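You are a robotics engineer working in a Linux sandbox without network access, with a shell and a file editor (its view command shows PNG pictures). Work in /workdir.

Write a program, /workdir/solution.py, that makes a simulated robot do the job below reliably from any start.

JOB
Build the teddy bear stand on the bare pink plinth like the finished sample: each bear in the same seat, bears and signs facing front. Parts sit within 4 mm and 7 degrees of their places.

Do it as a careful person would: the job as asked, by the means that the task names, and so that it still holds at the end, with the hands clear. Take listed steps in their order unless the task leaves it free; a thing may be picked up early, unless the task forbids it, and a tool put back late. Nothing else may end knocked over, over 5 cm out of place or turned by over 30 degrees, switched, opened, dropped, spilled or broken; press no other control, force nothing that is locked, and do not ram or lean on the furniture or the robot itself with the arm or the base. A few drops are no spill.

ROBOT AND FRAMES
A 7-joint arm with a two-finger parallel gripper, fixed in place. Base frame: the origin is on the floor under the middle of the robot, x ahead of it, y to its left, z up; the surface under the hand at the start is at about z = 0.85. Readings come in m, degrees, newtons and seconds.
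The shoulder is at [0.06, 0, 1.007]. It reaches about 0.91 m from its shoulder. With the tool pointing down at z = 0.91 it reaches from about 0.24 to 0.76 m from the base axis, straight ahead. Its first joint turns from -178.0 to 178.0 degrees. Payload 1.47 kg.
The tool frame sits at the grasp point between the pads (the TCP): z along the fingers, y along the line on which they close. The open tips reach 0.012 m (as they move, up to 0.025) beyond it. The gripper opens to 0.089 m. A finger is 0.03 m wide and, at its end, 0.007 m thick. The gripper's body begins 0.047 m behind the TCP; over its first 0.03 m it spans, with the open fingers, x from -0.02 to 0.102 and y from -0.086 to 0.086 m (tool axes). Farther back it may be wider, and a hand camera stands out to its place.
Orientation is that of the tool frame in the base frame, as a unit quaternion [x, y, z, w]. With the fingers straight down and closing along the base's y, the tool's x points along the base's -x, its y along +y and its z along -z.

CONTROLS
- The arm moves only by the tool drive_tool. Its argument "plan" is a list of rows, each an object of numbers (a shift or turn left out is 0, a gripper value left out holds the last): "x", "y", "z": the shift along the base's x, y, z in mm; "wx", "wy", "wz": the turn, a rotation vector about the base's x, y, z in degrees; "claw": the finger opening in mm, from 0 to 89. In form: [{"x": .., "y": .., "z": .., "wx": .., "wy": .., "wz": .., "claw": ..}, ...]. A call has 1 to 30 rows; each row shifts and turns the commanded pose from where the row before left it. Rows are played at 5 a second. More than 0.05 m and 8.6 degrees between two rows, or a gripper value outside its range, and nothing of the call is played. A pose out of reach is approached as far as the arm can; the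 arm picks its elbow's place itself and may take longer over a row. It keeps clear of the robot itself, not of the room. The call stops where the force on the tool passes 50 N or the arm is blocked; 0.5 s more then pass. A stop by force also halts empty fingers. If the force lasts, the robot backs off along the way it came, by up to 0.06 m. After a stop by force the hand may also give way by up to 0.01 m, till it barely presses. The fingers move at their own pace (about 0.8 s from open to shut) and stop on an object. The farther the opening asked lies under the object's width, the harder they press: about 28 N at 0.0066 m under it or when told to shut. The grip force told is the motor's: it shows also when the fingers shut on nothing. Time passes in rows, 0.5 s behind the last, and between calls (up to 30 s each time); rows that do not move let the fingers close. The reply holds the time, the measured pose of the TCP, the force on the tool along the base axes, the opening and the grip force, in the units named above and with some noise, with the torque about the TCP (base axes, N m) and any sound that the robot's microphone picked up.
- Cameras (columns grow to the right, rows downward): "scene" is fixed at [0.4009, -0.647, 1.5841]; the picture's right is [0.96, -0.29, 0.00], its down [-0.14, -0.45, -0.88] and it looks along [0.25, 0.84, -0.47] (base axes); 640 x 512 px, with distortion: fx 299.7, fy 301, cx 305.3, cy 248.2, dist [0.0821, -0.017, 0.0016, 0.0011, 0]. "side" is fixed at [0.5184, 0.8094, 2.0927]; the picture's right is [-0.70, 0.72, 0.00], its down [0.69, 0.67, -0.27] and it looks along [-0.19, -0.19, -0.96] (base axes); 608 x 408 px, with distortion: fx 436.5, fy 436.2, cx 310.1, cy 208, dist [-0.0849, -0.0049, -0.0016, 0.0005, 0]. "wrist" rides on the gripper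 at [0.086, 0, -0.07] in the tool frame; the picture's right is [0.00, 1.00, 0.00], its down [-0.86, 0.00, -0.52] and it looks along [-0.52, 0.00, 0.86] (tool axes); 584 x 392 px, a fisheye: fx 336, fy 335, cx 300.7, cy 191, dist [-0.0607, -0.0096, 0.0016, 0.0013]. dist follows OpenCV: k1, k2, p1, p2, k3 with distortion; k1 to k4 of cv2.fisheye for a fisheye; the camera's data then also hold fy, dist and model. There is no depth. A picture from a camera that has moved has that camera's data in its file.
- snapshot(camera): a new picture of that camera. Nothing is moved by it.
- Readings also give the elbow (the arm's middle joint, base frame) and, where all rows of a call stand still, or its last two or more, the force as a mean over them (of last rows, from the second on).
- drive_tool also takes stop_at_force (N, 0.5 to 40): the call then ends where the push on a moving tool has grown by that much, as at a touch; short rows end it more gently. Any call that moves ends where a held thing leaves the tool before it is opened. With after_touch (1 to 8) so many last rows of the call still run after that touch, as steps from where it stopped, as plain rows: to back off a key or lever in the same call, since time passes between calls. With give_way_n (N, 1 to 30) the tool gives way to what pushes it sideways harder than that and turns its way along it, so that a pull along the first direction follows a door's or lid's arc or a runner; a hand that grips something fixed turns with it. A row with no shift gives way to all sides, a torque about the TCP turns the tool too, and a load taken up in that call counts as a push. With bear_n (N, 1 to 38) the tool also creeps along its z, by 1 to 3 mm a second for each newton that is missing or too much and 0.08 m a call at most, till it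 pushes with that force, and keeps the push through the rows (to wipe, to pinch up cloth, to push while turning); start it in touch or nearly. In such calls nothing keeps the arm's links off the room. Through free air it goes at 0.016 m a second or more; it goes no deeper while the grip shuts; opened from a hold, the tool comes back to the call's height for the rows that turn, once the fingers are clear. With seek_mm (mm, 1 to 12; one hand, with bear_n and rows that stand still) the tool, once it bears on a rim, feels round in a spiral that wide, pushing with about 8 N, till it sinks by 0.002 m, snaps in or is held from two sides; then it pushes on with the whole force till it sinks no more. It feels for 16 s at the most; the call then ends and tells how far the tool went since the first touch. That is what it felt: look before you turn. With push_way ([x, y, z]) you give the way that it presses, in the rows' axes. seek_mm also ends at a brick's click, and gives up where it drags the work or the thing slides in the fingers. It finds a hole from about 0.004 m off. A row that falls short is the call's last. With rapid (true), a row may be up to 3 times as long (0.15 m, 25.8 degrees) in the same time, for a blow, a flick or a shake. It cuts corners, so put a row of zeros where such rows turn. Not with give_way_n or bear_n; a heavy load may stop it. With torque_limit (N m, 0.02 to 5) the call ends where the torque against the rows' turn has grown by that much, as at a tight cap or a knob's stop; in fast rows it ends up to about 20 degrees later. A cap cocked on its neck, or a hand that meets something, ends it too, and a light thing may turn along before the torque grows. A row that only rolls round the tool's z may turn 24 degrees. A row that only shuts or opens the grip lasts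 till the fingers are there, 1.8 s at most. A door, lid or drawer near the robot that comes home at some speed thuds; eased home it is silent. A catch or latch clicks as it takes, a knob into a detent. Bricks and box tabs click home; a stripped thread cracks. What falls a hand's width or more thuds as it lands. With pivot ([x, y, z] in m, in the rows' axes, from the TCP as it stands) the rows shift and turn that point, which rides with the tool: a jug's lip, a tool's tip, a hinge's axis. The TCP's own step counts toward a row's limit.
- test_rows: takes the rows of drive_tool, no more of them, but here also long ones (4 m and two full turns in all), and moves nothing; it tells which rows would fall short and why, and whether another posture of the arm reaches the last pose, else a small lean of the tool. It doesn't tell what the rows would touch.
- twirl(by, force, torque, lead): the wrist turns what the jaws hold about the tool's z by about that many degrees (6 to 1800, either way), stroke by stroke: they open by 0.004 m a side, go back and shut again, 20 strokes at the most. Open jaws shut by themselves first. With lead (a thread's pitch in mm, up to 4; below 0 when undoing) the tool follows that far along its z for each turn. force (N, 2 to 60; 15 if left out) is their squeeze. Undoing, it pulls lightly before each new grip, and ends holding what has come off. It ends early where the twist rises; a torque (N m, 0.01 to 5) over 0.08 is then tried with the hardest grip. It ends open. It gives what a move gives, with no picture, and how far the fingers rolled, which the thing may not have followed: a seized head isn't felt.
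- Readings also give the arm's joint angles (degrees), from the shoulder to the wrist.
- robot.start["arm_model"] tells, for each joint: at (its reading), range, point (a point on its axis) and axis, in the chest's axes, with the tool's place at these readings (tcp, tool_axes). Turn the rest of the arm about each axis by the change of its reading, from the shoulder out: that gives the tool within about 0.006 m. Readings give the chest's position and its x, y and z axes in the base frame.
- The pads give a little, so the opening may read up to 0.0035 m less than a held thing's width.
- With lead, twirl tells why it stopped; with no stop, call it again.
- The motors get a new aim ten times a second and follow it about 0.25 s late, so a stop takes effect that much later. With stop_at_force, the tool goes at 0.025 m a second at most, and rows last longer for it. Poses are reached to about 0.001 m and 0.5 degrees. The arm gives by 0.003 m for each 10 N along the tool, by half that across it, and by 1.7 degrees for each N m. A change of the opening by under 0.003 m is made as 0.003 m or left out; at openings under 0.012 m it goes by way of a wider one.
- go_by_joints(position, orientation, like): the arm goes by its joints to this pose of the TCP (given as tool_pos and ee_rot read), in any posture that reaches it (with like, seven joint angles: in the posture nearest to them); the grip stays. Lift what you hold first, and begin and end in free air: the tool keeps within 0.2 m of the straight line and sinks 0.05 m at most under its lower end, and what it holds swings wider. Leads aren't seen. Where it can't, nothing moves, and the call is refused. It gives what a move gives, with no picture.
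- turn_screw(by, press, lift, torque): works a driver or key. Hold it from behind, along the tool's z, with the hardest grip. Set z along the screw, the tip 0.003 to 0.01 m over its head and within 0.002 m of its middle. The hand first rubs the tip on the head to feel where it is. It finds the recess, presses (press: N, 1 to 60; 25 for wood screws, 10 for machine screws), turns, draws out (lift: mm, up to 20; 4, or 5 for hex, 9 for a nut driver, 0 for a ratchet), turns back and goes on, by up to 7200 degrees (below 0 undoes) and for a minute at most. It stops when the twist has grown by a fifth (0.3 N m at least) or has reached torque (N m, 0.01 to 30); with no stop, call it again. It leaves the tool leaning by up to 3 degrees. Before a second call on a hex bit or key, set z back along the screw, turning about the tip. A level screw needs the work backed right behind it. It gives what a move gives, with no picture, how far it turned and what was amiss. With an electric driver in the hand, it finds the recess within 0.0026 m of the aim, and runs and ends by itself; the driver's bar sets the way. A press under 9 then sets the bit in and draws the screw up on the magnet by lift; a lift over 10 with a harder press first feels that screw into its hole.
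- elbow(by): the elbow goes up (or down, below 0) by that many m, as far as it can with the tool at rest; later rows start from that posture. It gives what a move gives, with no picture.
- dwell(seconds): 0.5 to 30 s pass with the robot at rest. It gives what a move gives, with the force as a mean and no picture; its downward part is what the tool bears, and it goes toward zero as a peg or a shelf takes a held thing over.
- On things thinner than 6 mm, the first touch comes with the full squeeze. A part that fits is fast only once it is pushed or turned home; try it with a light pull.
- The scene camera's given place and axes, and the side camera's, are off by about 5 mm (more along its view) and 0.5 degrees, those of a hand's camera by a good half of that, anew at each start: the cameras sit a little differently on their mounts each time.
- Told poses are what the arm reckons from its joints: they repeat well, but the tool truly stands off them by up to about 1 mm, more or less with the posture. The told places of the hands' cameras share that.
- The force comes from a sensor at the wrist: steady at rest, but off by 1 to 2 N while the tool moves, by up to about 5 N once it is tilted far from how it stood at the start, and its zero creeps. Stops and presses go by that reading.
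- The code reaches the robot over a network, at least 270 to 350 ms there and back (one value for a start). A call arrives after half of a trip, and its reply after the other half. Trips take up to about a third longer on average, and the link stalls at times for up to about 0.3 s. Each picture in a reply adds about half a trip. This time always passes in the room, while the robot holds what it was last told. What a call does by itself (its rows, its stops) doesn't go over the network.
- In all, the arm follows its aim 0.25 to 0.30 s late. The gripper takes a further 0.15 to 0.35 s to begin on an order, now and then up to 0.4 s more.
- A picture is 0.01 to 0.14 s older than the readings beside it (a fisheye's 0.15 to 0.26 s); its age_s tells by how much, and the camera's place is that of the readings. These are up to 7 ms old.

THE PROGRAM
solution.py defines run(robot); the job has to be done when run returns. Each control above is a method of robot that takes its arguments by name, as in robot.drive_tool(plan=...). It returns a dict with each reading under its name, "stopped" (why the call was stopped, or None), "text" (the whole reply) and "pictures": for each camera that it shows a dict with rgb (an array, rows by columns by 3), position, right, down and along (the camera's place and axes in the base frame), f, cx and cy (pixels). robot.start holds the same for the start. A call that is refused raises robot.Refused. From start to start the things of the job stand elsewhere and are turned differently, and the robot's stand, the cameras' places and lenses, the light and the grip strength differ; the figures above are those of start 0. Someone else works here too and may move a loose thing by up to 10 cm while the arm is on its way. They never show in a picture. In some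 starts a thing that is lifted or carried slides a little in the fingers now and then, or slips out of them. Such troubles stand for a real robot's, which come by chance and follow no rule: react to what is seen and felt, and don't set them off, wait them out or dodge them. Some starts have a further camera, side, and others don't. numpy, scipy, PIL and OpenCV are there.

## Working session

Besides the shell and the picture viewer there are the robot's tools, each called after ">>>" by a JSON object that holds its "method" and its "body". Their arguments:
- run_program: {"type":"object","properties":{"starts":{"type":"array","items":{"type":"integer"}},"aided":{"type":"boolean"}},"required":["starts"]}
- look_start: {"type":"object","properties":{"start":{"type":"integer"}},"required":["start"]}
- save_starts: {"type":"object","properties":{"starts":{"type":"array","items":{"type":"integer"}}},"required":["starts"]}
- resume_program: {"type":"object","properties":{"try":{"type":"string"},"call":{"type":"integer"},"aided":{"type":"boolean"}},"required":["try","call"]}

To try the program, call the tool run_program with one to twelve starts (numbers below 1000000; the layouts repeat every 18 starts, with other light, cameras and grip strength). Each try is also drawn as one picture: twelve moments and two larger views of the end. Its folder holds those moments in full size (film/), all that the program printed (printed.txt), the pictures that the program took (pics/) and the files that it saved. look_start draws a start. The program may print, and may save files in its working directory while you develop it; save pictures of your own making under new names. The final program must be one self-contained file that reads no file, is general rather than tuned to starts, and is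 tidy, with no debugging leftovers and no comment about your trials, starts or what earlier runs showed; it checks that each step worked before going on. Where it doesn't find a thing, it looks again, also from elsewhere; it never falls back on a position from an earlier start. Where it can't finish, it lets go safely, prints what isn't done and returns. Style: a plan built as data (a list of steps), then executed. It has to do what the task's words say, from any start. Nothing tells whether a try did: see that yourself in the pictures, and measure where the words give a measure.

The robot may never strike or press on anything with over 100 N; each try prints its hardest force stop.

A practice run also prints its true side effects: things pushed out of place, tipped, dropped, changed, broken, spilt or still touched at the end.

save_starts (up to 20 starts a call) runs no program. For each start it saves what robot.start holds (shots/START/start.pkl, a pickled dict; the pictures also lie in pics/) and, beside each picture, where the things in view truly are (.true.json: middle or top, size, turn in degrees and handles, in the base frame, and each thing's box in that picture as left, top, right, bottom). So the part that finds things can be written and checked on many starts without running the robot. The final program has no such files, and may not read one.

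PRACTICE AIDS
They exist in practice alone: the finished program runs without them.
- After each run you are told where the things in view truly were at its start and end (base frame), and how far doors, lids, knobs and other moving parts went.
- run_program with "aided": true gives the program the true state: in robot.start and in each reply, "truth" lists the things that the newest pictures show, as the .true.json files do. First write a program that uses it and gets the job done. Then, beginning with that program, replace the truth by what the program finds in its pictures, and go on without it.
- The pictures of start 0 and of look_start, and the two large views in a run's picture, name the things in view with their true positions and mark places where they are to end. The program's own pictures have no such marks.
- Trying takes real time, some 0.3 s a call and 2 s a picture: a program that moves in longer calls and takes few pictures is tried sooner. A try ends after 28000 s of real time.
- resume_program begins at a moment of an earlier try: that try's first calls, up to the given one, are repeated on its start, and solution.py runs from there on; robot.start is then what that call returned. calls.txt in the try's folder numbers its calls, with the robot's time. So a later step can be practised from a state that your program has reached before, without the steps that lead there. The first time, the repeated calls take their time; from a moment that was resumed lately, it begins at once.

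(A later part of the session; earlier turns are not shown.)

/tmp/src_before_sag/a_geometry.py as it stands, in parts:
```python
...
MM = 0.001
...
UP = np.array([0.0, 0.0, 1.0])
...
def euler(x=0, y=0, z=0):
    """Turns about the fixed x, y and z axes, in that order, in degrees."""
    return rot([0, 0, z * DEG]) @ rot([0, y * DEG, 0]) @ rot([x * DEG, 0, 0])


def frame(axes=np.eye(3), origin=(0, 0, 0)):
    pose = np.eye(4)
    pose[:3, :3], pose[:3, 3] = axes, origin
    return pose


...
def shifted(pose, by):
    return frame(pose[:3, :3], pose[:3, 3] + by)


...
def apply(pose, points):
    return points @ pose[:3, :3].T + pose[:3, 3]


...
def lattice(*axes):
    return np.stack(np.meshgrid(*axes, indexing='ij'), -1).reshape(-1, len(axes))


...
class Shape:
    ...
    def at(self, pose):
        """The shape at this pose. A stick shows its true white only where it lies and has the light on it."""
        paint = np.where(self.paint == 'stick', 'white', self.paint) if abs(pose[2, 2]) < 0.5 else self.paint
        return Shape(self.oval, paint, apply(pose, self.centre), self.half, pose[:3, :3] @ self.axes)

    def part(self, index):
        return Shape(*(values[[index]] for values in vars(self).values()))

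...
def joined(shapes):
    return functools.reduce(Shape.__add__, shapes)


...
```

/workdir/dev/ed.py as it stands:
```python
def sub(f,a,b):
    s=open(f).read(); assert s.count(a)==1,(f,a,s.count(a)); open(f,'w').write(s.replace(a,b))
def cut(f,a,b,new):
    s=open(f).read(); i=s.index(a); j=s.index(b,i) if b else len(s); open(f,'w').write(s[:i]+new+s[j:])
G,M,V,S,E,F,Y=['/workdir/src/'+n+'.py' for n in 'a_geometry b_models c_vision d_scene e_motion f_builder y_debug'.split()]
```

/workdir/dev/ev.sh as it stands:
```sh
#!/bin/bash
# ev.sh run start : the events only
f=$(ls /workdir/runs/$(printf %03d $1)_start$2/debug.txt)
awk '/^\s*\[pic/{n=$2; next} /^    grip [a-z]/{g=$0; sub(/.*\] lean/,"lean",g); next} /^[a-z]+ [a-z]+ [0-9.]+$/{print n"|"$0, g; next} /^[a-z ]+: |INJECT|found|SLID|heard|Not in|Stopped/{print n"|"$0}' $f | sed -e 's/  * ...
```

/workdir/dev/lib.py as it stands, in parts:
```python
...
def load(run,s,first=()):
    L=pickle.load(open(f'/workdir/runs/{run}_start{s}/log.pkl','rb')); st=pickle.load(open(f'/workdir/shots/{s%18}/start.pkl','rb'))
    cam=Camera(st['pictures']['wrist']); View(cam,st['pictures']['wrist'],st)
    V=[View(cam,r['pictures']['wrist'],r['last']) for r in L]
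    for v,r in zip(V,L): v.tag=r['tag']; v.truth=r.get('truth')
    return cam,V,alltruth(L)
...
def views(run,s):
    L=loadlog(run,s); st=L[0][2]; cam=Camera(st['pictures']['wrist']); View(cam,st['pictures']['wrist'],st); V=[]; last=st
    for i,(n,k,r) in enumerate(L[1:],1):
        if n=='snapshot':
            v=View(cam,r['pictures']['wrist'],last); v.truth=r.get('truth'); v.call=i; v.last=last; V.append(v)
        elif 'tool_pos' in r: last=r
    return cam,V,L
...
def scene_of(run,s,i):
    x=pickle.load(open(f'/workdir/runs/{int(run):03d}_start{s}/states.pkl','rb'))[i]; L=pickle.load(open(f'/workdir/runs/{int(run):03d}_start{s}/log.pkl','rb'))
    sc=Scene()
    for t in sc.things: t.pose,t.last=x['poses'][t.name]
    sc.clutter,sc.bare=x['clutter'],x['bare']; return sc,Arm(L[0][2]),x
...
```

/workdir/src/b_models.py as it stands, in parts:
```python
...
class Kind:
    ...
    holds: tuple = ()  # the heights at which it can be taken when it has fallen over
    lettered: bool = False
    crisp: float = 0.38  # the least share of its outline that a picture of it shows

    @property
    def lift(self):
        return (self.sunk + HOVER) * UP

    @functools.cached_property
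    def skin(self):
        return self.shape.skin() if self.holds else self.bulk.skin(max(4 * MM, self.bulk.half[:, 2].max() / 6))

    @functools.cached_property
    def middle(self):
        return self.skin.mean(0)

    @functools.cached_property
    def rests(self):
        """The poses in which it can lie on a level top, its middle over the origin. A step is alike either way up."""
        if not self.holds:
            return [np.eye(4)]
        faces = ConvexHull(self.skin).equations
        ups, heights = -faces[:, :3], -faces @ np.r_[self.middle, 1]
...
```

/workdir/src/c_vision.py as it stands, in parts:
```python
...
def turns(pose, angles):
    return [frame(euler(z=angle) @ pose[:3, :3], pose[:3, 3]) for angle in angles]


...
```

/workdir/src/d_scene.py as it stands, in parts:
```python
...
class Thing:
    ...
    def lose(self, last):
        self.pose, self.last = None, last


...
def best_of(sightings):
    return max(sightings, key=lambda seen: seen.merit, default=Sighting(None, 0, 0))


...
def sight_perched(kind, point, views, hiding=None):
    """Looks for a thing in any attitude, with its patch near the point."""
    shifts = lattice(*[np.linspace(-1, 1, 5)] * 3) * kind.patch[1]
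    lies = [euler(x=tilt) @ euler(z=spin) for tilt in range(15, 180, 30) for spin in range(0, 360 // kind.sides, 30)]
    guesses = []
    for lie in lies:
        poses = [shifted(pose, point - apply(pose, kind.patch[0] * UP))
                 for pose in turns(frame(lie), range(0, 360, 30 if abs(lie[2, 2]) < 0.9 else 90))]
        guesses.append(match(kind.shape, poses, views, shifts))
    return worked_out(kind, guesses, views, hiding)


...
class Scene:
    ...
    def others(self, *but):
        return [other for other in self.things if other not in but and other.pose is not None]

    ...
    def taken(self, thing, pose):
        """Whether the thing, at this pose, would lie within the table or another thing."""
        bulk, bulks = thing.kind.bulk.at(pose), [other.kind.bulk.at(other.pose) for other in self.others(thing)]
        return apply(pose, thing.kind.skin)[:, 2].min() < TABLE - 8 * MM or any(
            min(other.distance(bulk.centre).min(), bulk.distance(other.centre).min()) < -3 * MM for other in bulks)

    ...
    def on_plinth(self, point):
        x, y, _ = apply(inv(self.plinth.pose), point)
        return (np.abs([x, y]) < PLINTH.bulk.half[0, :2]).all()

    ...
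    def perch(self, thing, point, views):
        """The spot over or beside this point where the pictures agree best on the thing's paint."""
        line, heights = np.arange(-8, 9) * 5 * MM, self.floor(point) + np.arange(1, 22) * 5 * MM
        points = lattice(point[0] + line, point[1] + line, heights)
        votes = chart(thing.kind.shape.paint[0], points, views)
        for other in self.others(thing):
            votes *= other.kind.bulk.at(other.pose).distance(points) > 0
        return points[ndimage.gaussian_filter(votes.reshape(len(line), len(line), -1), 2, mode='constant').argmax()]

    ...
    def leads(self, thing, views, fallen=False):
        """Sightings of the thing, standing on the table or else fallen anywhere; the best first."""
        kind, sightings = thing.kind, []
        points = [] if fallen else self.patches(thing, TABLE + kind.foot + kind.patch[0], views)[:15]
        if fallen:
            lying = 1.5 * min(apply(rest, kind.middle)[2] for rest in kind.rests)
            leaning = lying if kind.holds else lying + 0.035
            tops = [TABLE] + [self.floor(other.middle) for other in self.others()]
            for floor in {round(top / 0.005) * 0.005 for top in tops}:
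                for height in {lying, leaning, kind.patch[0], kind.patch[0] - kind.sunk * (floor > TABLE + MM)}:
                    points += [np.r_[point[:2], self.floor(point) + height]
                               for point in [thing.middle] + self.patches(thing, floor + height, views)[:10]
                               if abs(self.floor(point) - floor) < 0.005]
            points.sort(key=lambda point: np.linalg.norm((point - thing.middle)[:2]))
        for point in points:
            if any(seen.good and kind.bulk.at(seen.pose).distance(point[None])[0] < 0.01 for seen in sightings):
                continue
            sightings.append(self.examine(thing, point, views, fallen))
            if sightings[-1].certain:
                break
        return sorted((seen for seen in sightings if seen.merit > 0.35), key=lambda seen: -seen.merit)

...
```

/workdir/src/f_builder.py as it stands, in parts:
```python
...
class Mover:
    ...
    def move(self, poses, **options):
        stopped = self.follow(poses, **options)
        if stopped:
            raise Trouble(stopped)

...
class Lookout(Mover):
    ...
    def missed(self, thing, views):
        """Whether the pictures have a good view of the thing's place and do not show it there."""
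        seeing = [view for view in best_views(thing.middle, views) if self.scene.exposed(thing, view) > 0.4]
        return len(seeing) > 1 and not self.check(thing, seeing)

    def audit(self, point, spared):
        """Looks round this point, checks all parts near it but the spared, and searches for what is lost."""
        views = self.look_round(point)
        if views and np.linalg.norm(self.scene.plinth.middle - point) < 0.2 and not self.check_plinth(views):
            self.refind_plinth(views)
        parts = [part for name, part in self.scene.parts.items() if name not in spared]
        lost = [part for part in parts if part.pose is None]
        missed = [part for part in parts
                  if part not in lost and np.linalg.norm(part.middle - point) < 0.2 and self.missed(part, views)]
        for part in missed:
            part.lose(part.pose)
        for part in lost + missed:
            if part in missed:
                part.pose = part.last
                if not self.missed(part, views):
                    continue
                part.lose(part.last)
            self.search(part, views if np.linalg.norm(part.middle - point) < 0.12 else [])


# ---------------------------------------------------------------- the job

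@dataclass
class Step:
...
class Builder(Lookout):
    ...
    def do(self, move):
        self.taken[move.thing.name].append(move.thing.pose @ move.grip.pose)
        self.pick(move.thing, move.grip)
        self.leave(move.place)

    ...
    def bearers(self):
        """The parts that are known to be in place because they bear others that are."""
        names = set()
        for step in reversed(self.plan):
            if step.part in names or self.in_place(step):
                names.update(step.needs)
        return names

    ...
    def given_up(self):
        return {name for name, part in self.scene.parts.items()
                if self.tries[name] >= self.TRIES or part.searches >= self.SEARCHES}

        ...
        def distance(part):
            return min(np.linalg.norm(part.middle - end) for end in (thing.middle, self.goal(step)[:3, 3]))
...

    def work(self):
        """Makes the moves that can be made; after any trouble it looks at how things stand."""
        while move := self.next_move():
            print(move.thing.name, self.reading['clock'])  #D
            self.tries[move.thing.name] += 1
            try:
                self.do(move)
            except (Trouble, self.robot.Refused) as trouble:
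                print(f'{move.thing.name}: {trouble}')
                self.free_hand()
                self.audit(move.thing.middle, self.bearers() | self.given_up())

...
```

>>> {"method": "resume_program", "body": {"try": "036_start110", "call": 270, "aided": true}}

```text
start 110: the program ran to its end; ended at 1291 s after 412 calls; force stops 0; side effects: none; picture: runs/038_start110/film.png
truly, at the start (base frame, m): bear stand plinth middle [0.482, 0.166, 0.863], turned -92.0 degrees; short post middle [0.654, 0.171, 0.887], turned 0.0 degrees; short post middle [0.474, 0.559, 0.887], turned -108.0 degrees; tall post middle [0.475, 0.425, 0.92], turned -93.0 degrees; long step middle [0.398, 0.441, 0.856], turned -92.0 degrees; square step middle [0.428, -0.365, 0.856], turned -55.0 degrees; heart sign middle [0.532, 0.374, 0.936], turned -93.0 degrees; sale sign middle [0.537, 0.47, 0.943], turned -93.0 degrees; pocket bear middle [0.373, -0.271, 0.887], turned -85.0 degrees; pocket bear middle [0.566, -0.161, 0.887], turned -83.0 degrees; pocket bear middle [0.398, -0.028, 0.887], turned -63.0 degrees; pocket bear middle [0.527, -0.247, 0.887], turned -78.0 degrees; pocket bear middle [0.484, -0.15, 0.887], turned -88.0 degrees; pocket bear middle [0.552, -0.067, 0.887], turned 80.0 degrees; little teddy bear middle [0.692, -0.157, 0.907]; little teddy bear middle [0.681, 0.019, 0.907]
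truly, at the end (base frame, m): bear stand plinth middle [0.482, 0.166, 0.863], turned -92.0 degrees; short post middle [0.489, 0.252, 0.895], turned -2.0 degrees; short post middle [0.484, 0.082, 0.895], turned -92.0 degrees; tall post middle [0.548, 0.165, 0.922], turned -92.0 degrees; long step middle [0.487, 0.166, 0.927], turned -92.0 degrees; square step middle [0.548, 0.165, 0.982], turned -2.0 degrees; heart sign middle [0.557, 0.265, 0.938], turned -92.0 degrees; sale sign middle [0.551, 0.064, 0.945], turned -92.0 degrees; pocket bear middle [0.547, 0.165, 1.025], turned -91.0 degrees; pocket bear middle [0.486, 0.204, 0.97], turned -93.0 degrees; pocket bear middle [0.482, 0.129, 0.97], turned -92.0 degrees; pocket bear middle [0.424, 0.248, 0.913], turned -92.0 degrees; pocket bear middle [0.421, 0.168, 0.913], turned -93.0 degrees; pocket bear middle [0.419, 0.088, 0.913], turned -93.0 degrees; post holder middle [0.502, 0.424, 0.862], turned -93.0 degrees; little teddy bear middle [0.681, 0.019, 0.907]
The stand is built.
cpu 200 pics 134 None
```

```bash
cd /workdir; python dev/score.py 38 20; sh dev/ev.sh 38 110; grep -n "perched\|no grip\|make room" runs/038_start110/debug.txt | head -30
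```

```text
038_start110 | worst 2.4mm 1deg | seated 14 plinth min 0.58 clock 1290.2
      found red bear 0.43 0.45 TRUE off [ 1.1  1.6 -1.4] yaw -2.3 tilt 50
      red bear: stopped in row 12: the force on the tool changed by as much as was asked; the commanded pose now lie
      [call 121 stopped: stopped in row 5: the held thing left the too]
      purple bear: stopped in row 5: the held thing left the tool; the commanded pose is now the measured one
      refused [ 0.261 -0.171  1.153] [-91. -54.   0. 142.  53. 100. -96.] [-26.3, -5.2, -2.7, 97.3, 0.7, 88.3, 59.9]
      refused [ 0.261 -0.171  1.153] [-91. -54.   0. 142.  53. 100. -96.] [-30.8, -11.4, -3.1, 93.9, -0.7, 97.4, 0.8
      found purple bear 0.43 0.56 TRUE off [ 1.4  1.3 -1. ] yaw -0.2 tilt 100
      same [0 1] 0.29 SLID 0.59 0.90 [-0.1 -0.4 -0.6] [-0.   0.5  0.3] TRUE off [0.9 0.3 0.7] yaw -0.3 tilt 1
      same [1 0] 0.26 SLID 0.32 0.57 [-1.8 -0.9  0.1] [0.1 0.7 0.9] TRUE off [1.3 1.4 0.9] yaw 0.3 tilt 0
      same [ 2 -4] 0.32 SLID 0.46 0.82 [ 0.5 -0.9 -0.2] [-0.7  0.8  2.2] TRUE off [ 0.7  0.6 -0.5] yaw 7.9 tilt 2
6| found red bear 0.43 0.45 T [1.1 1.6 -1.4] yaw -2.3 tilt 50
6|red bear 558.0 lean [37, -14] w 0.037 roll [-77, -97] [0.67 0.26 0.85] True
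8|red bear: stopped in row 12: the force on the tool changed by as much as was asked
11|red bear 599.1 lean [-19, 30] w 0.037 roll [104, 53] [0.67 0.26 0.85] True
18|red bear 635.5 lean [24, 24] w 0.0423 roll [-21, -36] [0.426 0.25 0.876] True
26|purple bear 674.7 lean [8, 8] w 0.0423 roll [-3, 38] [0.5 -0.06 0.85] True
33|purple bear 711.6 lean [0, 0] w 0.0423 roll [-142, -16] [0.42 0.089 0.877] True
37|purple bear: stopped in row 5: the held thing left the tool
42| found purple bear 0.43 0.56 T [1.4 1.3 -1.] yaw -0.2 tilt 100
42|purple bear 789.2 lean [0, -2] w 0.0419 roll [46, 79] [0.51 -0.035 0.877] False
49|purple bear 825.2 lean [56, -43] w 0.0472 roll [80, 59] [0.44 -0.16 0.85] True
56|purple bear 863.9 lean [0, 0] w 0.0423 roll [-127, -16] [0.42 0.089 0.877] True
64|pink bear 905.6 lean [24, 24] w 0.0423 roll [24, -28] [0.487 0.205 0.934] True
72|white bear 945.6 lean [-8, -8] w 0.0423 roll [32, -19] [0.484 0.129 0.933] True
80|square step 981.5 lean [24, 24] w 0.058 roll [-10, -21] [0.547 0.166 0.976] True
88|brown bear 1021.7 lean [8, 8] w 0.0423 roll [46, -20] [0.548 0.166 0.989] True
96|final look 1061.0 lean [8, 8] w 0.0423 roll [46, -20] [0.548 0.166 0.989] True
99|pink bear 1076.1 lean [8, 8] w 0.0423 roll [-29, -34] [0.44 -0.18 0.85] True
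104| same [0 1] 0.29 SLID 0.59 0.90 [-0.1 -0.4 -0.6] [-0. 0.5 0.3] T [0.9 0.3 0.7] yaw -0.3 tilt 1
106|yellow bear 1141.5 lean [-24, -24] w 0.0372 roll [43, 63] [0.423 0.17 0.876] True
113| same [1 0] 0.26 SLID 0.32 0.57 [-1.8 -0.9 0.1] [0.1 0.7 0.9] T [1.3 1.4 0.9] yaw 0.3 tilt 0
114|pink bear 1198.6 lean [8, 8] w 0.0423 roll [-34, -27] [0.488 0.205 0.933] True
119| same [2 -4] 0.32 SLID 0.46 0.82 [0.5 -0.9 -0.2] [-0.7 0.8 2.2] T [0.7 0.6 -0.5] yaw 7.9 tilt 2
122|pink bear 1239.6 lean [8, 8] w 0.0353 roll [-81, -72] [0.487 0.205 0.934] True
130|final look 1275.2 lean [8, 8] w 0.0353 roll [-81, -72] [0.487 0.205 0.934] True
12:    perched 0.42 0.45 True
337:    no grip yellow bear 0.006 False 9
338:    no grip yellow bear 0.003 False 22
339:    no grip yellow bear 0.0005 False 28
340:    no grip yellow bear 0.006 False 9
341:    no grip yellow bear 0.003 False 22
342:    no grip yellow bear 0.003 False 22
343:    no grip yellow bear 0.0005 False 28
348:    no grip yellow bear 0.003 False 39
349:    no grip yellow bear 0.003 False 32
353:make room for yellow bear
373:    no grip yellow bear 0.006 False 21
374:    no grip yellow bear 0.003 False 29
```

```bash
cd /workdir && sed -n 1,60p runs/038_start110/debug.txt | cut -c1-150; grep -n "yellow" runs/038_start110/debug.txt | cut -c1-150 | head -20; grep -n "white" runs/038_start110/debug.txt | cut -c1-150 | tail
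```

```text
  [pic 0 call 1]
    route 0.0 1.13 0.01 True True
  [pic 1 call 7]
  [pic 2 call 10]
  [pic 3 call 13]
    plinth 0.75 [ 1.3  2.2 -0.6] 0.05
    check long step 0.73 0.84 moved 2.1 mm 0.1 deg TRUE off [ 0.2  1.7 -0.5] yaw 0.1 tilt 1
    check tall post 0.56 0.86 moved 0.6 mm 2.3 deg TRUE off [0.5 1.2 0.5] yaw 2.5 tilt 0
    check sale sign 0.32 0.72 moved 1.3 mm 0.2 deg TRUE off [ 0.6  0.8 -0.4] yaw -0.0 tilt 0
    check heart sign 0.37 0.67 moved 0.7 mm 0.1 deg TRUE off [0.9 1.  0.5] yaw 0.0 tilt 0
    check yellow bear -0.16 0.16 moved 3.2 mm 0.4 deg TRUE off [38.2 -4.2 -7.6] yaw -0.5 tilt 43
    perched 0.42 0.45 True
    red bear [0.42  0.168 0.908] 0.42 0.45 50
    red bear [0.61 0.19 0.89] 0 0 0
    red bear [0.614 0.19  0.882] 0 0 0
    red bear [0.614 0.266 0.882] 0 0 0
    red bear [0.646 0.298 0.89 ] 0 0 0
    red bear [0.654 0.302 0.882] 0 0 0
    red bear [0.658 0.354 0.89 ] 0 0 0
    red bear [0.666 0.358 0.882] 0 0 0
    red bear [0.502 0.578 0.89 ] 0 0 0
    red bear [0.874 0.074 0.89 ] 0 0 0
  [pic 4 call 16]
  [pic 5 call 19]
  [pic 6 call 22]
    red bear [0.42  0.177 0.953] 0.43 0.45 51
    found red bear 0.43 0.45 TRUE off [ 1.1  1.6 -1.4] yaw -2.3 tilt 50
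    grip red bear 1.12 [0.012 0.012] lean [37, -14] w 0.037 roll [-77, -97] [0.67 0.26 0.85] True
red bear 558.0
  [pic 7 call 25]
    check red bear 0.38 0.48 moved 0.4 mm 0.6 deg TRUE off [ 1.1  1.3 -1.6] yaw -2.6 tilt 50
    route 0.0 1.13 0.01 True True
  [pic 8 call 27]
    check red bear 0.49 0.54 moved 1.0 mm 1.2 deg TRUE off [ 0.4  1.4 -1.8] yaw -4.0 tilt 50
  [call 29 stopped: stopped in row 12: the force on the tool chan]
red bear: stopped in row 12: the force on the tool changed by as much as was asked; the commanded pose now lies on the row's line, as far along as the
    route 0.0 1.13 0.01 True True
  [pic 9 call 35]
  [pic 10 call 38]
  [pic 11 call 41]
    plinth 0.78 [-0.1 -0.1  0. ] 0.03
    check long step 0.75 0.85 moved 1.1 mm 0.0 deg TRUE off [-0.2  1.7 -0.3] yaw 0.1 tilt 0
    check tall post 0.54 0.9 moved 0.2 mm 0.9 deg TRUE off [0.2 1.1 0.7] yaw 1.6 tilt 0
    check sale sign 0.32 0.71 moved 0.5 mm 0.4 deg TRUE off [ 0.7  0.5 -0.4] yaw 0.3 tilt 0
    check heart sign 0.44 0.7 moved 0.2 mm 0.3 deg TRUE off [0.5 0.8 0.5] yaw 0.3 tilt 0
    check red bear 0.42 0.44 moved 0.9 mm 3.7 deg TRUE off [ 1.2  1.8 -1.2] yaw -2.8 tilt 49
    grip red bear 1.11 [0.012 0.012] lean [-19, 30] w 0.037 roll [104, 53] [0.67 0.26 0.85] True
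red bear 599.1
  [pic 12 call 44]
    check red bear 0.34 0.49 moved 0.2 mm 2.2 deg TRUE off [ 1.6  1.8 -0.9] yaw 0.3 tilt 49
    route 0.0 1.13 0.01 True True
  [pic 13 call 46]
    check red bear 0.54 0.61 moved 1.3 mm 0.6 deg TRUE off [1.1 1.3 0.2] yaw -0.0 tilt 49
  [pic 14 call 49]
    check red bear 0.58 0.63 moved 0.2 mm 2.3 deg TRUE off [0.8 1.  0.3] yaw -1.2 tilt 49
    grip 0.0355 0.037 28.0 [-0.1, -2.8, 14.4]
  [pic 15 call 52]
    route 0.105 1.113 -0.0199 True True
  [pic 16 call 55]
    same [0 0] 0.44 [1.3 0.2 0.1] [-0.1  0.   0. ] TRUE off [2.  0.5 5. ] yaw -1.2 tilt 2
11:    check yellow bear -0.16 0.16 moved 3.2 mm 0.4 deg TRUE off [38.2 -4.2 -7.6] yaw -0.5 tilt 43
332:    check yellow bear 0.53 0.54 moved 15.3 mm 19.8 deg TRUE off [ 0.7  1.5 -1.1] yaw 0.4 tilt 0
337:    no grip yellow bear 0.006 False 9
338:    no grip yellow bear 0.003 False 22
339:    no grip yellow bear 0.0005 False 28
340:    no grip yellow bear 0.006 False 9
341:    no grip yellow bear 0.003 False 22
342:    no grip yellow bear 0.003 False 22
343:    no grip yellow bear 0.0005 False 28
344:    grip yellow bear 0.11 [0.012 0.012] lean [8, 8] w 0.0423 roll [-47, -27] [0.423 0.17  0.876] True
345:    grip yellow bear 0.11 [0.012 0.012] lean [8, 8] w 0.0423 roll [-47, -27] [0.423 0.17  0.876] True
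346:    grip yellow bear 0.11 [0.012 0.012] lean [8, 8] w 0.0423 roll [-47, -27] [0.423 0.17  0.876] True
347:    grip yellow bear 2.88 [0.0107 0.0033] lean [0, 0] w 0.0372 roll [43, 63] [0.423 0.17  0.876] True
348:    no grip yellow bear 0.003 False 39
349:    no grip yellow bear 0.003 False 32
350:    grip yellow bear 2.88 [0.0107 0.0033] lean [0, 0] w 0.0372 roll [43, 63] [0.423 0.17  0.876] True
351:    grip yellow bear 2.88 [0.0107 0.0033] lean [0, 0] w 0.0372 roll [43, 63] [0.423 0.17  0.876] True
353:make room for yellow bear
373:    no grip yellow bear 0.006 False 21
374:    no grip yellow bear 0.003 False 29
135:    check white bear 0.4 0.51 moved 2.8 mm 1.5 deg TRUE off [ 1.4  2.1 -0.4] yaw 0.6 tilt 0
245:    grip white bear 0.67 [0.012  0.0107] lean [-8, -8] w 0.0423 roll [32, -19] [0.484 0.129 0.933] True
246:white bear 945.6
249:    check white bear 0.38 0.54 moved 0.4 mm 0.1 deg TRUE off [ 1.2  1.8 -0.4] yaw 0.5 tilt 0
252:    check white bear 0.39 0.64 moved 0.7 mm 0.6 deg TRUE off [ 1.   1.2 -0.3] yaw -0.1 tilt 0
254:    check white bear 0.14 0.66 moved 0.3 mm 0.5 deg TRUE off [ 0.8  1.1 -0.1] yaw 0.4 tilt 0
270:    check white bear 0.35 0.83 moved 1.3 mm 0.1 deg TRUE off [ 1.   1.2 -0.1] yaw 0.3 tilt 0
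335:    check white bear 0.19 0.48 moved 0.8 mm 0.3 deg TRUE off [ 1.2  1.7 -0.5] yaw 0.7 tilt 0
465:    check white bear 0.2 0.44 moved 0.7 mm 0.3 deg TRUE off [ 0.5  0.7 -0.3] yaw 0.4 tilt 0
```

```bash
cd /workdir && export OMP_NUM_THREADS=1 OPENBLAS_NUM_THREADS=1 && python - <<'E'
exec(open('dev/ed.py').read())
sub(M,'''    @functools.cached_property
    def middle(self):''','''    @functools.cached_property
    def core(self):
        """Its bulk without the peg that goes into another part."""
        return joined(self.bulk.part(i) for i, half in enumerate(self.bulk.half) if half.max() > 8 * MM)

    @functools.cached_property
    def middle(self):''')
sub(S,'''        bulk, bulks = thing.kind.bulk.at(pose), [other.kind.bulk.at(other.pose) for other in self.others(thing)]
''','''        core, cores = thing.kind.core.at(pose), [other.kind.core.at(other.pose) for other in self.others(thing)]
''')
sub(S,'''min(other.distance(bulk.centre).min(), bulk.distance(other.centre).min()) < -3 * MM for other in bulks)''',
'''min(other.distance(core.centre).min(), core.distance(other.centre).min()) < -3 * MM for other in cores)''')
sub(S,'''    shifts = lattice(*[np.linspace(-1, 1, 5)] * 3) * kind.patch[1]
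    lies = [euler(x=tilt) @ euler(z=spin) for tilt in range(15, 180, 30) for spin in range(0, 360 // kind.sides, 30)]
    guesses = []
    for lie in lies:
        poses = [shifted(pose, point - apply(pose, kind.patch[0] * UP))
                 for pose in turns(frame(lie), range(0, 360, 30 if abs(lie[2, 2]) < 0.9 else 90))]
''','''    shifts, guesses = lattice(*[np.linspace(-1, 1, 5)] * 3) * kind.patch[1], []
    for tilt, spin in itertools.product(range(15, 180 if kind.holds else 90, 30), range(0, 360 // kind.sides, 30)):
        poses = [shifted(pose, point - apply(pose, kind.patch[0] * UP))
                 for pose in turns(frame(euler(x=tilt) @ euler(z=spin)), range(0, 360, 30 if 30 < tilt < 150 else 90))]
''')
sub(S,'np.arange(1, 22) * 5 * MM','np.arange(1, 27) * 5 * MM')
sub(S,'''            points.sort(key=lambda point: np.linalg.norm((point - thing.middle)[:2]))
''','''            points.sort(key=lambda point: np.linalg.norm((point - thing.middle)[:2]))
            points.insert(0, apply(thing.last, kind.patch[0] * UP))
''')
sub(F,'''                if not self.missed(part, views):
                    continue''','''                if not self.scene.taken(part, part.pose) and not self.missed(part, views):
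                    continue''')
sub(F,'''        """Makes the moves that can be made; after any trouble it looks at how things stand."""
''','''        """Makes the moves that can be made; looks round after any trouble, and where a part came off the stand."""
''')
sub(F,'''            try:
                self.do(move)
            except''','''            origin = move.thing.middle
            try:
                self.do(move)
                if self.scene.on_plinth(origin):
                    self.audit(origin)
            except''')
s=open(F).read()
s=s.replace(', self.bearers() | self.given_up())',')')
a=s.index('    def audit(self, point, spared):'); b=s.index('\n\n# ---------------------------------------------------------------- the job')
audit=s[a:b]; s=s[:a].rstrip('\n')+'\n'+s[b:]
audit=audit.replace('def audit(self, point, spared):','def audit(self, point):').replace('checks all parts near it but the spared, and','checks the parts near it, and').replace('''        parts = [part for name''','''        spared = self.bearers() | self.given_up()
        parts = [part for name''')
s=s.replace('    def work(self):',audit+'\n    def work(self):')
open(F,'w').write(s)
E
sed -i 's/b.audit(b.scene.parts\[x\[.lost.\]\].middle, b.bearers())/b.audit(b.scene.parts[x["lost"]].middle)/' src/y_debug.py; sed -n '/---- the whole/,$p' src/f_builder.py
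cat > /tmp/t4.py <<'E'
exec(open('/workdir/dev/lib.py').read())
import io
for run,s,i0,ix,names in ((35,51,-3,None,['square step']),(35,75,None,(91,92,93),['long step'])):
    cam,V,L=views(run,s); S=pickle.load(open(f'/workdir/runs/{run:03d}_start{s}/states.pkl','rb'))
    if ix is None: ix=(142,143,144)
    i=max(k for k,x in enumerate(S) if x['call']<=V[ix[0]].call)
    for name in names:
      for up in (0,.026,.046):
        sc,arm,x=scene_of(run,s,i); cam.mount=x['mount']; th=sc.parts[name]; old=th.pose; th.lose(shifted(old,up*UP)); t=time.time()
        with contextlib.redirect_stdout(io.StringIO()): l=best_of(sc.leads(th,[V[k] for k in ix],fallen=True))
        print(name,up,l.colour,l.outline,l.outline and (l.pose-old)[:3,3]*1000,time.time()-t)
E
python /tmp/t4.py
```

```text
    # ---- the whole

    def audit(self, point):
        """Looks round this point, checks the parts near it, and searches for what is lost."""
        views = self.look_round(point)
        if views and np.linalg.norm(self.scene.plinth.middle - point) < 0.2 and not self.check_plinth(views):
            self.refind_plinth(views)
        spared = self.bearers() | self.given_up()
        parts = [part for name, part in self.scene.parts.items() if name not in spared]
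        lost = [part for part in parts if part.pose is None]
        missed = [part for part in parts
                  if part not in lost and np.linalg.norm(part.middle - point) < 0.2 and self.missed(part, views)]
        for part in missed:
            part.lose(part.pose)
        for part in lost + missed:
            if part in missed:
                part.pose = part.last
                if not self.scene.taken(part, part.pose) and not self.missed(part, views):
                    continue
                part.lose(part.last)
            self.search(part, views if np.linalg.norm(part.middle - point) < 0.12 else [])

    def work(self):
        """Makes the moves that can be made; looks round after any trouble, and where a part came off the stand."""
        while move := self.next_move():
            print(move.thing.name, self.reading['clock'])  #D
            self.tries[move.thing.name] += 1
            origin = move.thing.middle
            try:
                self.do(move)
                if self.scene.on_plinth(origin):
                    self.audit(origin)
            except (Trouble, self.robot.Refused) as trouble:
                print(f'{move.thing.name}: {trouble}')
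                self.free_hand()
                self.audit(move.thing.middle)

    def run(self):
        try:
            self.plan = make_plan(*self.take_stock())
            for _ in range(4):
                self.work()
                print('final look', self.reading['clock'])  #D
                for step in self.due(patient=False):
                    self.audit(self.scene.parts[step.part].middle)
                self.audit(self.scene.plinth.middle + 0.06 * UP)
                if not self.due(patient=False) and not self.astray():
                    break
        except Exception as trouble:  # whatever ends the work, the hand has to let go safely
            import traceback; traceback.print_exc(file=sys.stdout)  #D
            print(f'Stopped: {trouble}')
            self.free_hand()
        missing = [step.part for step in self.open_steps()] if self.plan else list(self.scene.parts)
        print(f'Not in place: {", ".join(missing)}.' if missing else 'The stand is built.')


def run(robot):
    return debug_run(robot)  #D
    Builder(robot).run()
square step 0 0.456439946791888 0.82269627 [0.56  0.684 0.155] 0.8012564182281494
square step 0.026 0.6698740644318197 0.75916445 [-102.093   21.93   -60.68 ] 14.127547025680542
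square step 0.046 0.6698740644318197 0.75916445 [-102.093   21.93   -60.68 ] 13.86050796508789
long step 0 0.679151150134778 0.90992606 [ 0.094  0.07  -0.55 ] 1.1725752353668213
long step 0.026 0.679151150134778 0.90992594 [ 0.094  0.07  -0.55 ] 2.7935736179351807
long step 0.046 0.679151150134778 0.90992594 [ 0.094  0.07  -0.55 ] 2.9024288654327393
```

```bash
cd /workdir && ls && wc -l src/*.py && cat dev/make.py
```

```text
dev
pics
runs
shots
solution.py
src
start0
   202 src/a_geometry.py
   249 src/b_models.py
   292 src/c_vision.py
   308 src/d_scene.py
   247 src/e_motion.py
   710 src/f_builder.py
    69 src/y_debug.py
  2077 total
import glob,sys
final=sys.argv[1:]==['final']
src=''.join(open(f).read() for f in sorted(glob.glob('/workdir/src/[a-x]_*.py' if final else '/workdir/src/[a-y]_*.py')))
if final: src=''.join(l for l in src.splitlines(True) if not l.rstrip().endswith('#D'))
if not final and sys.argv[1:]: src=src.replace('MODE = {}','MODE = '+sys.argv[1])
open('/workdir/solution.py','w').write(src); compile(src,'s','exec'); print(len(src.splitlines()),'lines')
```

```bash
cd /workdir && cat src/d_scene.py
```

```text
# ---------------------------------------------------------------- what stands where

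@dataclass(eq=False)
class Thing:
    name: str
    kind: Kind
    pose: np.ndarray = None  # None while it is lost or in the hand
    last: np.ndarray = None  # its pose when it was lost
    first: np.ndarray = None  # its pose at the start
    met: bool = True  # whether it has ever been found; if not, it is part of the clutter
    searches: int = 0  # how many in a row have been in vain

    @property
    def middle(self):
        return apply(self.last if self.pose is None else self.pose, self.kind.middle)

    def lose(self, last):
        self.pose, self.last = None, last


@dataclass(eq=False)
class Sighting:
    pose: np.ndarray
    colour: float  # the resemblance
    outline: float  # the share of the outline that lies on edges
    crisp: float = Kind.crisp

    @property
    def merit(self):
        return self.outline + self.colour / 2

    @property
    def possible(self):
        return self.colour > 0 and self.outline > 0.3 and self.colour + self.outline > 0.57

    @property
    def likely(self):
        enough = self.merit > 0.55 if self.colour > 0.15 else self.colour > 0 and self.outline > 0.7
        return enough and self.outline > self.crisp

    @property
    def good(self):
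        return self.likely and self.merit > 0.66

    @property
    def certain(self):
        return self.likely and self.colour > 0.2 and self.merit > 0.8


def best_of(sightings):
    return max(sightings, key=lambda seen: seen.merit, default=Sighting(None, 0, 0))


def best_views(point, views, count=3):
    """The views that show this point best: near, central and not behind the fingers."""
    around = point + lattice(*[[-0.025, 0, 0.025]] * 3)

    def cost(view):
        aside = np.linalg.norm(view.project(point) - view.camera.middle) / 400
        return np.linalg.norm(point - view.eye) * (1 + aside ** 2) + 1 - view.shows(around).mean()
    return sorted((view for view in views if view.shows(point)), key=cost)[:count]


def judge(kind, pose, views, slack=RESTING, hiding=None, about=None):
    """Fits a thing to the pictures from this pose on."""
    pose, outline = fit(kind.shape, pose, views, slack, about, hiding)
    return Sighting(pose, match(kind.shape, [pose], views, hiding=hiding)[1], outline, kind.crisp)


def sight(kind, poses, views, radius, hiding=None):
    """Looks for a thing within the radius of one of these poses."""
    pose, colour = match(kind.shape, poses, views, slides(radius, 5))
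    if colour < 0.1:
        return Sighting(pose, colour, 0)
    pose, _ = match(kind.shape, turns(pose, (0, -5, 5)), views, slides(radius / 5, 3))
    return judge(kind, pose, views, hiding=hiding)


def worked_out(kind, guesses, views, hiding):
    """The best sighting that turning and shifting gives from the best of these (pose, resemblance)."""
    sightings, guesses = [], sorted(guesses, key=lambda guess: -guess[1])
    for pose, colour in guesses[:6]:
        if colour < max(0.1, guesses[0][1] - 0.2):
            break
        for angle in (14, 10, 7, 4):
            poses = [pivoted(pose, apply(pose, kind.middle), angle * DEG * axis)
                     for axis in (0 * UP, *np.eye(3), *-np.eye(3))]
            pose, _ = match(kind.shape, poses, views, lattice(*[[-0.5, 0, 0.5]] * 3) * angle * MM)
        pose = judge(kind, pose, views, FREE, hiding).pose
        sightings.append(judge(kind, pose, views, FREE, hiding))
    return best_of(sightings)


def sight_fallen(kind, point, floor, views, hiding=None):
    """Looks for a thing that lies in any way on this floor, or leans there, with its patch near the point."""
    shifts, guesses = slides(max(1.5 * kind.patch[1], 0.8 * kind.shape.half[0].max()), 5), []
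    for rest in kind.rests:
        poses = [shifted(pose, np.r_[(point - apply(pose, kind.patch[0] * UP))[:2], floor])
                 for pose in turns(rest, range(0, 360, 15))]
        guesses += [match(kind.shape, half, views, shifts) for half in (poses[:12], poses[12:])]
    return worked_out(kind, guesses, views, hiding)


def sight_perched(kind, point, views, hiding=None):
    """Looks for a thing in any attitude, with its patch near the point."""
    shifts, guesses = lattice(*[np.linspace(-1, 1, 5)] * 3) * kind.patch[1], []
    for tilt, spin in itertools.product(range(15, 180 if kind.holds else 90, 30), range(0, 360 // kind.sides, 30)):
        poses = [shifted(pose, point - apply(pose, kind.patch[0] * UP))
                 for pose in turns(frame(euler(x=tilt) @ euler(z=spin)), range(0, 360, 30 if 30 < tilt < 150 else 90))]
        guesses.append(match(kind.shape, poses, views, shifts))
    return worked_out(kind, guesses, views, hiding)


def lettered_side(pose, views):
    """A sign's pose with its front on the side that bears the lettering."""
    points = apply(pose, lattice(np.linspace(-14, 14, 15), [0], np.linspace(128, 148, 11)) * MM)
    vote = 0
    for view in views:
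        facing = -unit(view.eye - points.mean(0)) @ pose[:3, 1]
        if view.shows(points).all():
            tones = view.pick(view.rgb, view.project(points))[:, 1] / view.white[1]
            vote += facing ** 3 * (min(tones.std(), 0.12) - 0.06)
    return pose if vote >= 0 else pose @ spot(yaw=180)


def read_sample(pose, views, kinds, places):
    """Which of these kinds the sample has at each of these places, and the least lead over another reading."""
    scores = np.zeros((len(places), len(kinds)))
    for i, place in enumerate(places):
        for j, kind in enumerate(kinds.values()):
            seeing = best_views(apply(pose @ place, kind.patch[0] * UP), views)
            scores[i, j] = match(kind.shape, [pose @ place], seeing, slides(3 * MM, 1))[1] if seeing else 0
    rows, chosen = linear_sum_assignment(-scores)
    kept = scores[rows, chosen]
    swapped = scores[:, chosen] + scores[:, chosen].T - kept - kept[:, None]
    return [list(kinds)[j] for j in chosen], -swapped[np.triu_indices(len(places), 1)].max()


class Scene:
    """The things of the job, and the room that everything else on the table takes up."""

    def __init__(self):
        self.plinth, self.sample = Thing('plinth', PLINTH), Thing('sample', SAMPLE)
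        self.holder = Thing('holder', HOLDER)
        kinds = {**{name: kind for name, (kind, _) in FRAME.items()}, **SIGNS, **BEARS}
        self.parts = {name: Thing(name, kind) for name, kind in kinds.items()}
        self.things = [self.plinth, self.sample, self.holder, *self.parts.values()]
        self.clutter = np.zeros((0, 3))  # points on whatever else stands on the table
        self.bare = np.zeros((0, 3))  # points of the table where something can be set down

    def others(self, *but):
        return [other for other in self.things if other not in but and other.pose is not None]

    def hiding(self, thing, pose):
        """The known things near this pose, as something that can only hide the thing."""
        near = [other.kind.shape.at(other.pose) for other in self.others(thing)
                if np.linalg.norm(other.middle - pose[:3, 3]) < 0.22]
        return joined(near).blank() if near else None

    def taken(self, thing, pose):
        """Whether the thing, at this pose, would lie within the table or another thing."""
        core, cores = thing.kind.core.at(pose), [other.kind.core.at(other.pose) for other in self.others(thing)]
        return apply(pose, thing.kind.skin)[:, 2].min() < TABLE - 8 * MM or any(
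            min(other.distance(core.centre).min(), core.distance(other.centre).min()) < -3 * MM for other in cores)

    def seeing(self, thing, point, views):
        """The best views of the thing at this point, but for those in which clutter would hide it."""
        def clear(way, offsets=self.clutter - point):
            along = np.clip(offsets @ way / (way @ way), 0, 1)
            return np.linalg.norm(offsets - along[:, None] * way, axis=1).min(initial=1) > 8 * MM
        return best_views(point, [view for view in views if not thing.met or clear(view.eye - point)])

    def floor(self, point):
        """The height of the level top under this point."""
        tops = [other.kind.bulk.at(other.pose) for other in self.others()
                if not other.kind.holds and other is not self.sample]
        return max([TABLE] + [2 - top.cast(np.r_[point[:2], 2], -UP[None])[1][0] for top in tops])

    def exposed(self, thing, view):
        """The share of the thing that neither the fingers nor known things hide in this view."""
        points, hiding = apply(thing.pose, thing.kind.skin[::5]), self.hiding(thing, thing.pose)
        return np.mean(view.shows(points) & (hiding is None or hiding.cast(view.eye, points - view.eye)[1] > 0.99))

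    def on_plinth(self, point):
        x, y, _ = apply(inv(self.plinth.pose), point)
        return (np.abs([x, y]) < PLINTH.bulk.half[0, :2]).all()

    def move_plinth(self, pose):
        change = pose @ inv(self.plinth.pose)
        for thing in [other for other in self.others() if self.on_plinth(other.middle)]:
            thing.pose = trued(change @ thing.pose)

    def perch(self, thing, point, views):
        """The spot over or beside this point where the pictures agree best on the thing's paint."""
        line, heights = np.arange(-8, 9) * 5 * MM, self.floor(point) + np.arange(1, 27) * 5 * MM
        points = lattice(point[0] + line, point[1] + line, heights)
        votes = chart(thing.kind.shape.paint[0], points, views)
        for other in self.others(thing):
            votes *= other.kind.bulk.at(other.pose).distance(points) > 0
        return points[ndimage.gaussian_filter(votes.reshape(len(line), len(line), -1), 2, mode='constant').argmax()]

    def examine(self, thing, point, views, fallen):
        """The best sighting of the thing with its patch near this point, where no known thing is."""
        kind, (height, size) = thing.kind, thing.kind.patch
        pose, seeing = frame(origin=(*point[:2], max(TABLE, point[2] - height))), self.seeing(thing, point, views)
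        if not seeing:
            return best_of([])
        hiding = self.hiding(thing, pose)
        radius = max(1.4 * size, 0.8 * kind.shape.half[0, 0])
        sightings = [sight(kind, turns(pose, range(0, 360 // kind.sides, 15)), seeing, radius, hiding)]
        if fallen and point[2] < self.floor(point) + 0.08:
            sightings.append(sight_fallen(kind, point, max(self.floor(point), point[2] - height), seeing, hiding))
        seen = best_of(seen for seen in sightings if seen.outline and not self.taken(thing, seen.pose))
        if fallen and not seen.good and len(seeing) > 1 and max(hint.colour for hint in sightings) > 0.15:
            perched = sight_perched(kind, self.perch(thing, point, views), seeing, hiding)
            if perched.likely and perched.merit > max(0.6, seen.merit + 0.05) and not self.taken(thing, perched.pose):
                seen = perched
            print('    perched', round(perched.colour, 2), round(perched.outline, 2), seen is perched)  #D
        if seen.outline:
            count = min(len(seeing), len(self.seeing(thing, apply(seen.pose, height * UP), views)))
            seen.outline = min(seen.outline, 0.4 * count)
        if kind.lettered and seen.outline:
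            seen.pose = lettered_side(seen.pose, views)
        print('   ', thing.name, point.round(3), round(seen.colour, 2), round(seen.outline, 2), seen.outline and round(np.arccos(seen.pose[2, 2] * .999999) / DEG))  #D
        return seen

    def patches(self, thing, height, views):
        """The patches of the thing's paint at this height that are within reach and on no known thing."""
        points = blobs(thing.kind.shape.paint[0], height, thing.kind.patch[1], views)
        radius = np.hypot(points[:, 0], points[:, 1])
        points = points[(radius > 0.3) & (radius < 0.9)]
        for other in self.others(thing):
            points = points[other.kind.bulk.at(other.pose).distance(points) > 0]
        return list(points)

    def leads(self, thing, views, fallen=False):
        """Sightings of the thing, standing on the table or else fallen anywhere; the best first."""
        kind, sightings = thing.kind, []
        points = [] if fallen else self.patches(thing, TABLE + kind.foot + kind.patch[0], views)[:15]
        if fallen:
            lying = 1.5 * min(apply(rest, kind.middle)[2] for rest in kind.rests)
            leaning = lying if kind.holds else lying + 0.035
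            tops = [TABLE] + [self.floor(other.middle) for other in self.others()]
            for floor in {round(top / 0.005) * 0.005 for top in tops}:
                for height in {lying, leaning, kind.patch[0], kind.patch[0] - kind.sunk * (floor > TABLE + MM)}:
                    points += [np.r_[point[:2], self.floor(point) + height]
                               for point in [thing.middle] + self.patches(thing, floor + height, views)[:10]
                               if abs(self.floor(point) - floor) < 0.005]
            points.sort(key=lambda point: np.linalg.norm((point - thing.middle)[:2]))
            points.insert(0, apply(thing.last, kind.patch[0] * UP))
        for point in points:
            if any(seen.good and kind.bulk.at(seen.pose).distance(point[None])[0] < 0.01 for seen in sightings):
                continue
            sightings.append(self.examine(thing, point, views, fallen))
            if sightings[-1].certain:
                break
        return sorted((seen for seen in sightings if seen.merit > 0.35), key=lambda seen: -seen.merit)

    def carve(self, views):
        """Takes as clutter all room over the table through which no picture shows table, floor or a known thing."""
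        cell = 0.01
        line, heights = np.arange(-1.1, 1.1, cell), TABLE + np.arange(0.015, 0.3, cell)
        points = lattice(line, line, heights)
        radius = np.hypot(points[:, 0], points[:, 1])
        left, seen = np.flatnonzero((radius > 0.3) & (radius < 1.05)), np.zeros(len(points), np.uint8)
        for view in views:
            depth = self.free_depth(view)
            pixels = view.project(points[left])
            shown = view.pick(view.open, pixels)
            seen[left] += shown
            left = left[~shown | (np.linalg.norm(points[left] - view.eye, axis=1) > view.pick(depth, pixels))]
        solid = np.zeros(len(points), bool)
        solid[left] = seen[left] > 1
        solid = ndimage.binary_opening(solid.reshape(len(line), len(line), -1), np.ones((2, 2, 2)))
        solid &= ndimage.binary_dilation(solid[..., :4].any(2))[..., None]
        solid = ndimage.binary_propagation(solid & (heights == heights[0]), mask=solid)
        self.clutter = points[(solid & ~ndimage.binary_erosion(solid)).ravel()]

        ground = lattice(line, line, [TABLE])
        bare = chart('table', ground, views) > 0.3
        for part in self.others():
            if part.kind.grips:
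                bare |= part.kind.bulk.at(part.pose).distance(ground) < 0.02
        bare = ndimage.binary_erosion(ndimage.binary_closing(bare.reshape(len(line), -1)), iterations=3)
        self.bare = ground[bare.ravel()]

    def free_depth(self, view):
        """For each pixel, how far from the camera there is surely nothing unknown."""
        def areas(mask, gaps, least):
            mask = cv2.morphologyEx(mask.astype(np.uint8), cv2.MORPH_OPEN, np.ones((3, 3)))
            mask = cv2.morphologyEx(mask, cv2.MORPH_CLOSE, np.ones((gaps, gaps)))
            return cv2.morphologyEx(mask, cv2.MORPH_OPEN, np.ones((least, least)))
        table = (view.like('table') > 0.6) | (view.rgb.min(2) > 248)
        bare = areas(table, 5, 7) | areas(view.like('floor') > 0.6, 9, 45)
        depth = cv2.dilate(bare, np.ones((3, 3))).astype(np.float32) * 9
        for thing in self.others():
            bulk = thing.kind.bulk.at(thing.pose)
            bulk.half = bulk.half + 4 * MM
            for i, centre in enumerate(bulk.centre):
                inside = view.silhouette(bulk.part(i), 0.03)
                behind = np.linalg.norm(centre - view.eye) + np.linalg.norm(bulk.half[i])
                depth[inside] = np.maximum(depth[inside], behind)
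        return depth

    def obstacles(self, *but):
        return np.vstack([self.clutter] + [apply(other.pose, other.kind.skin) for other in self.others(*but)])
```

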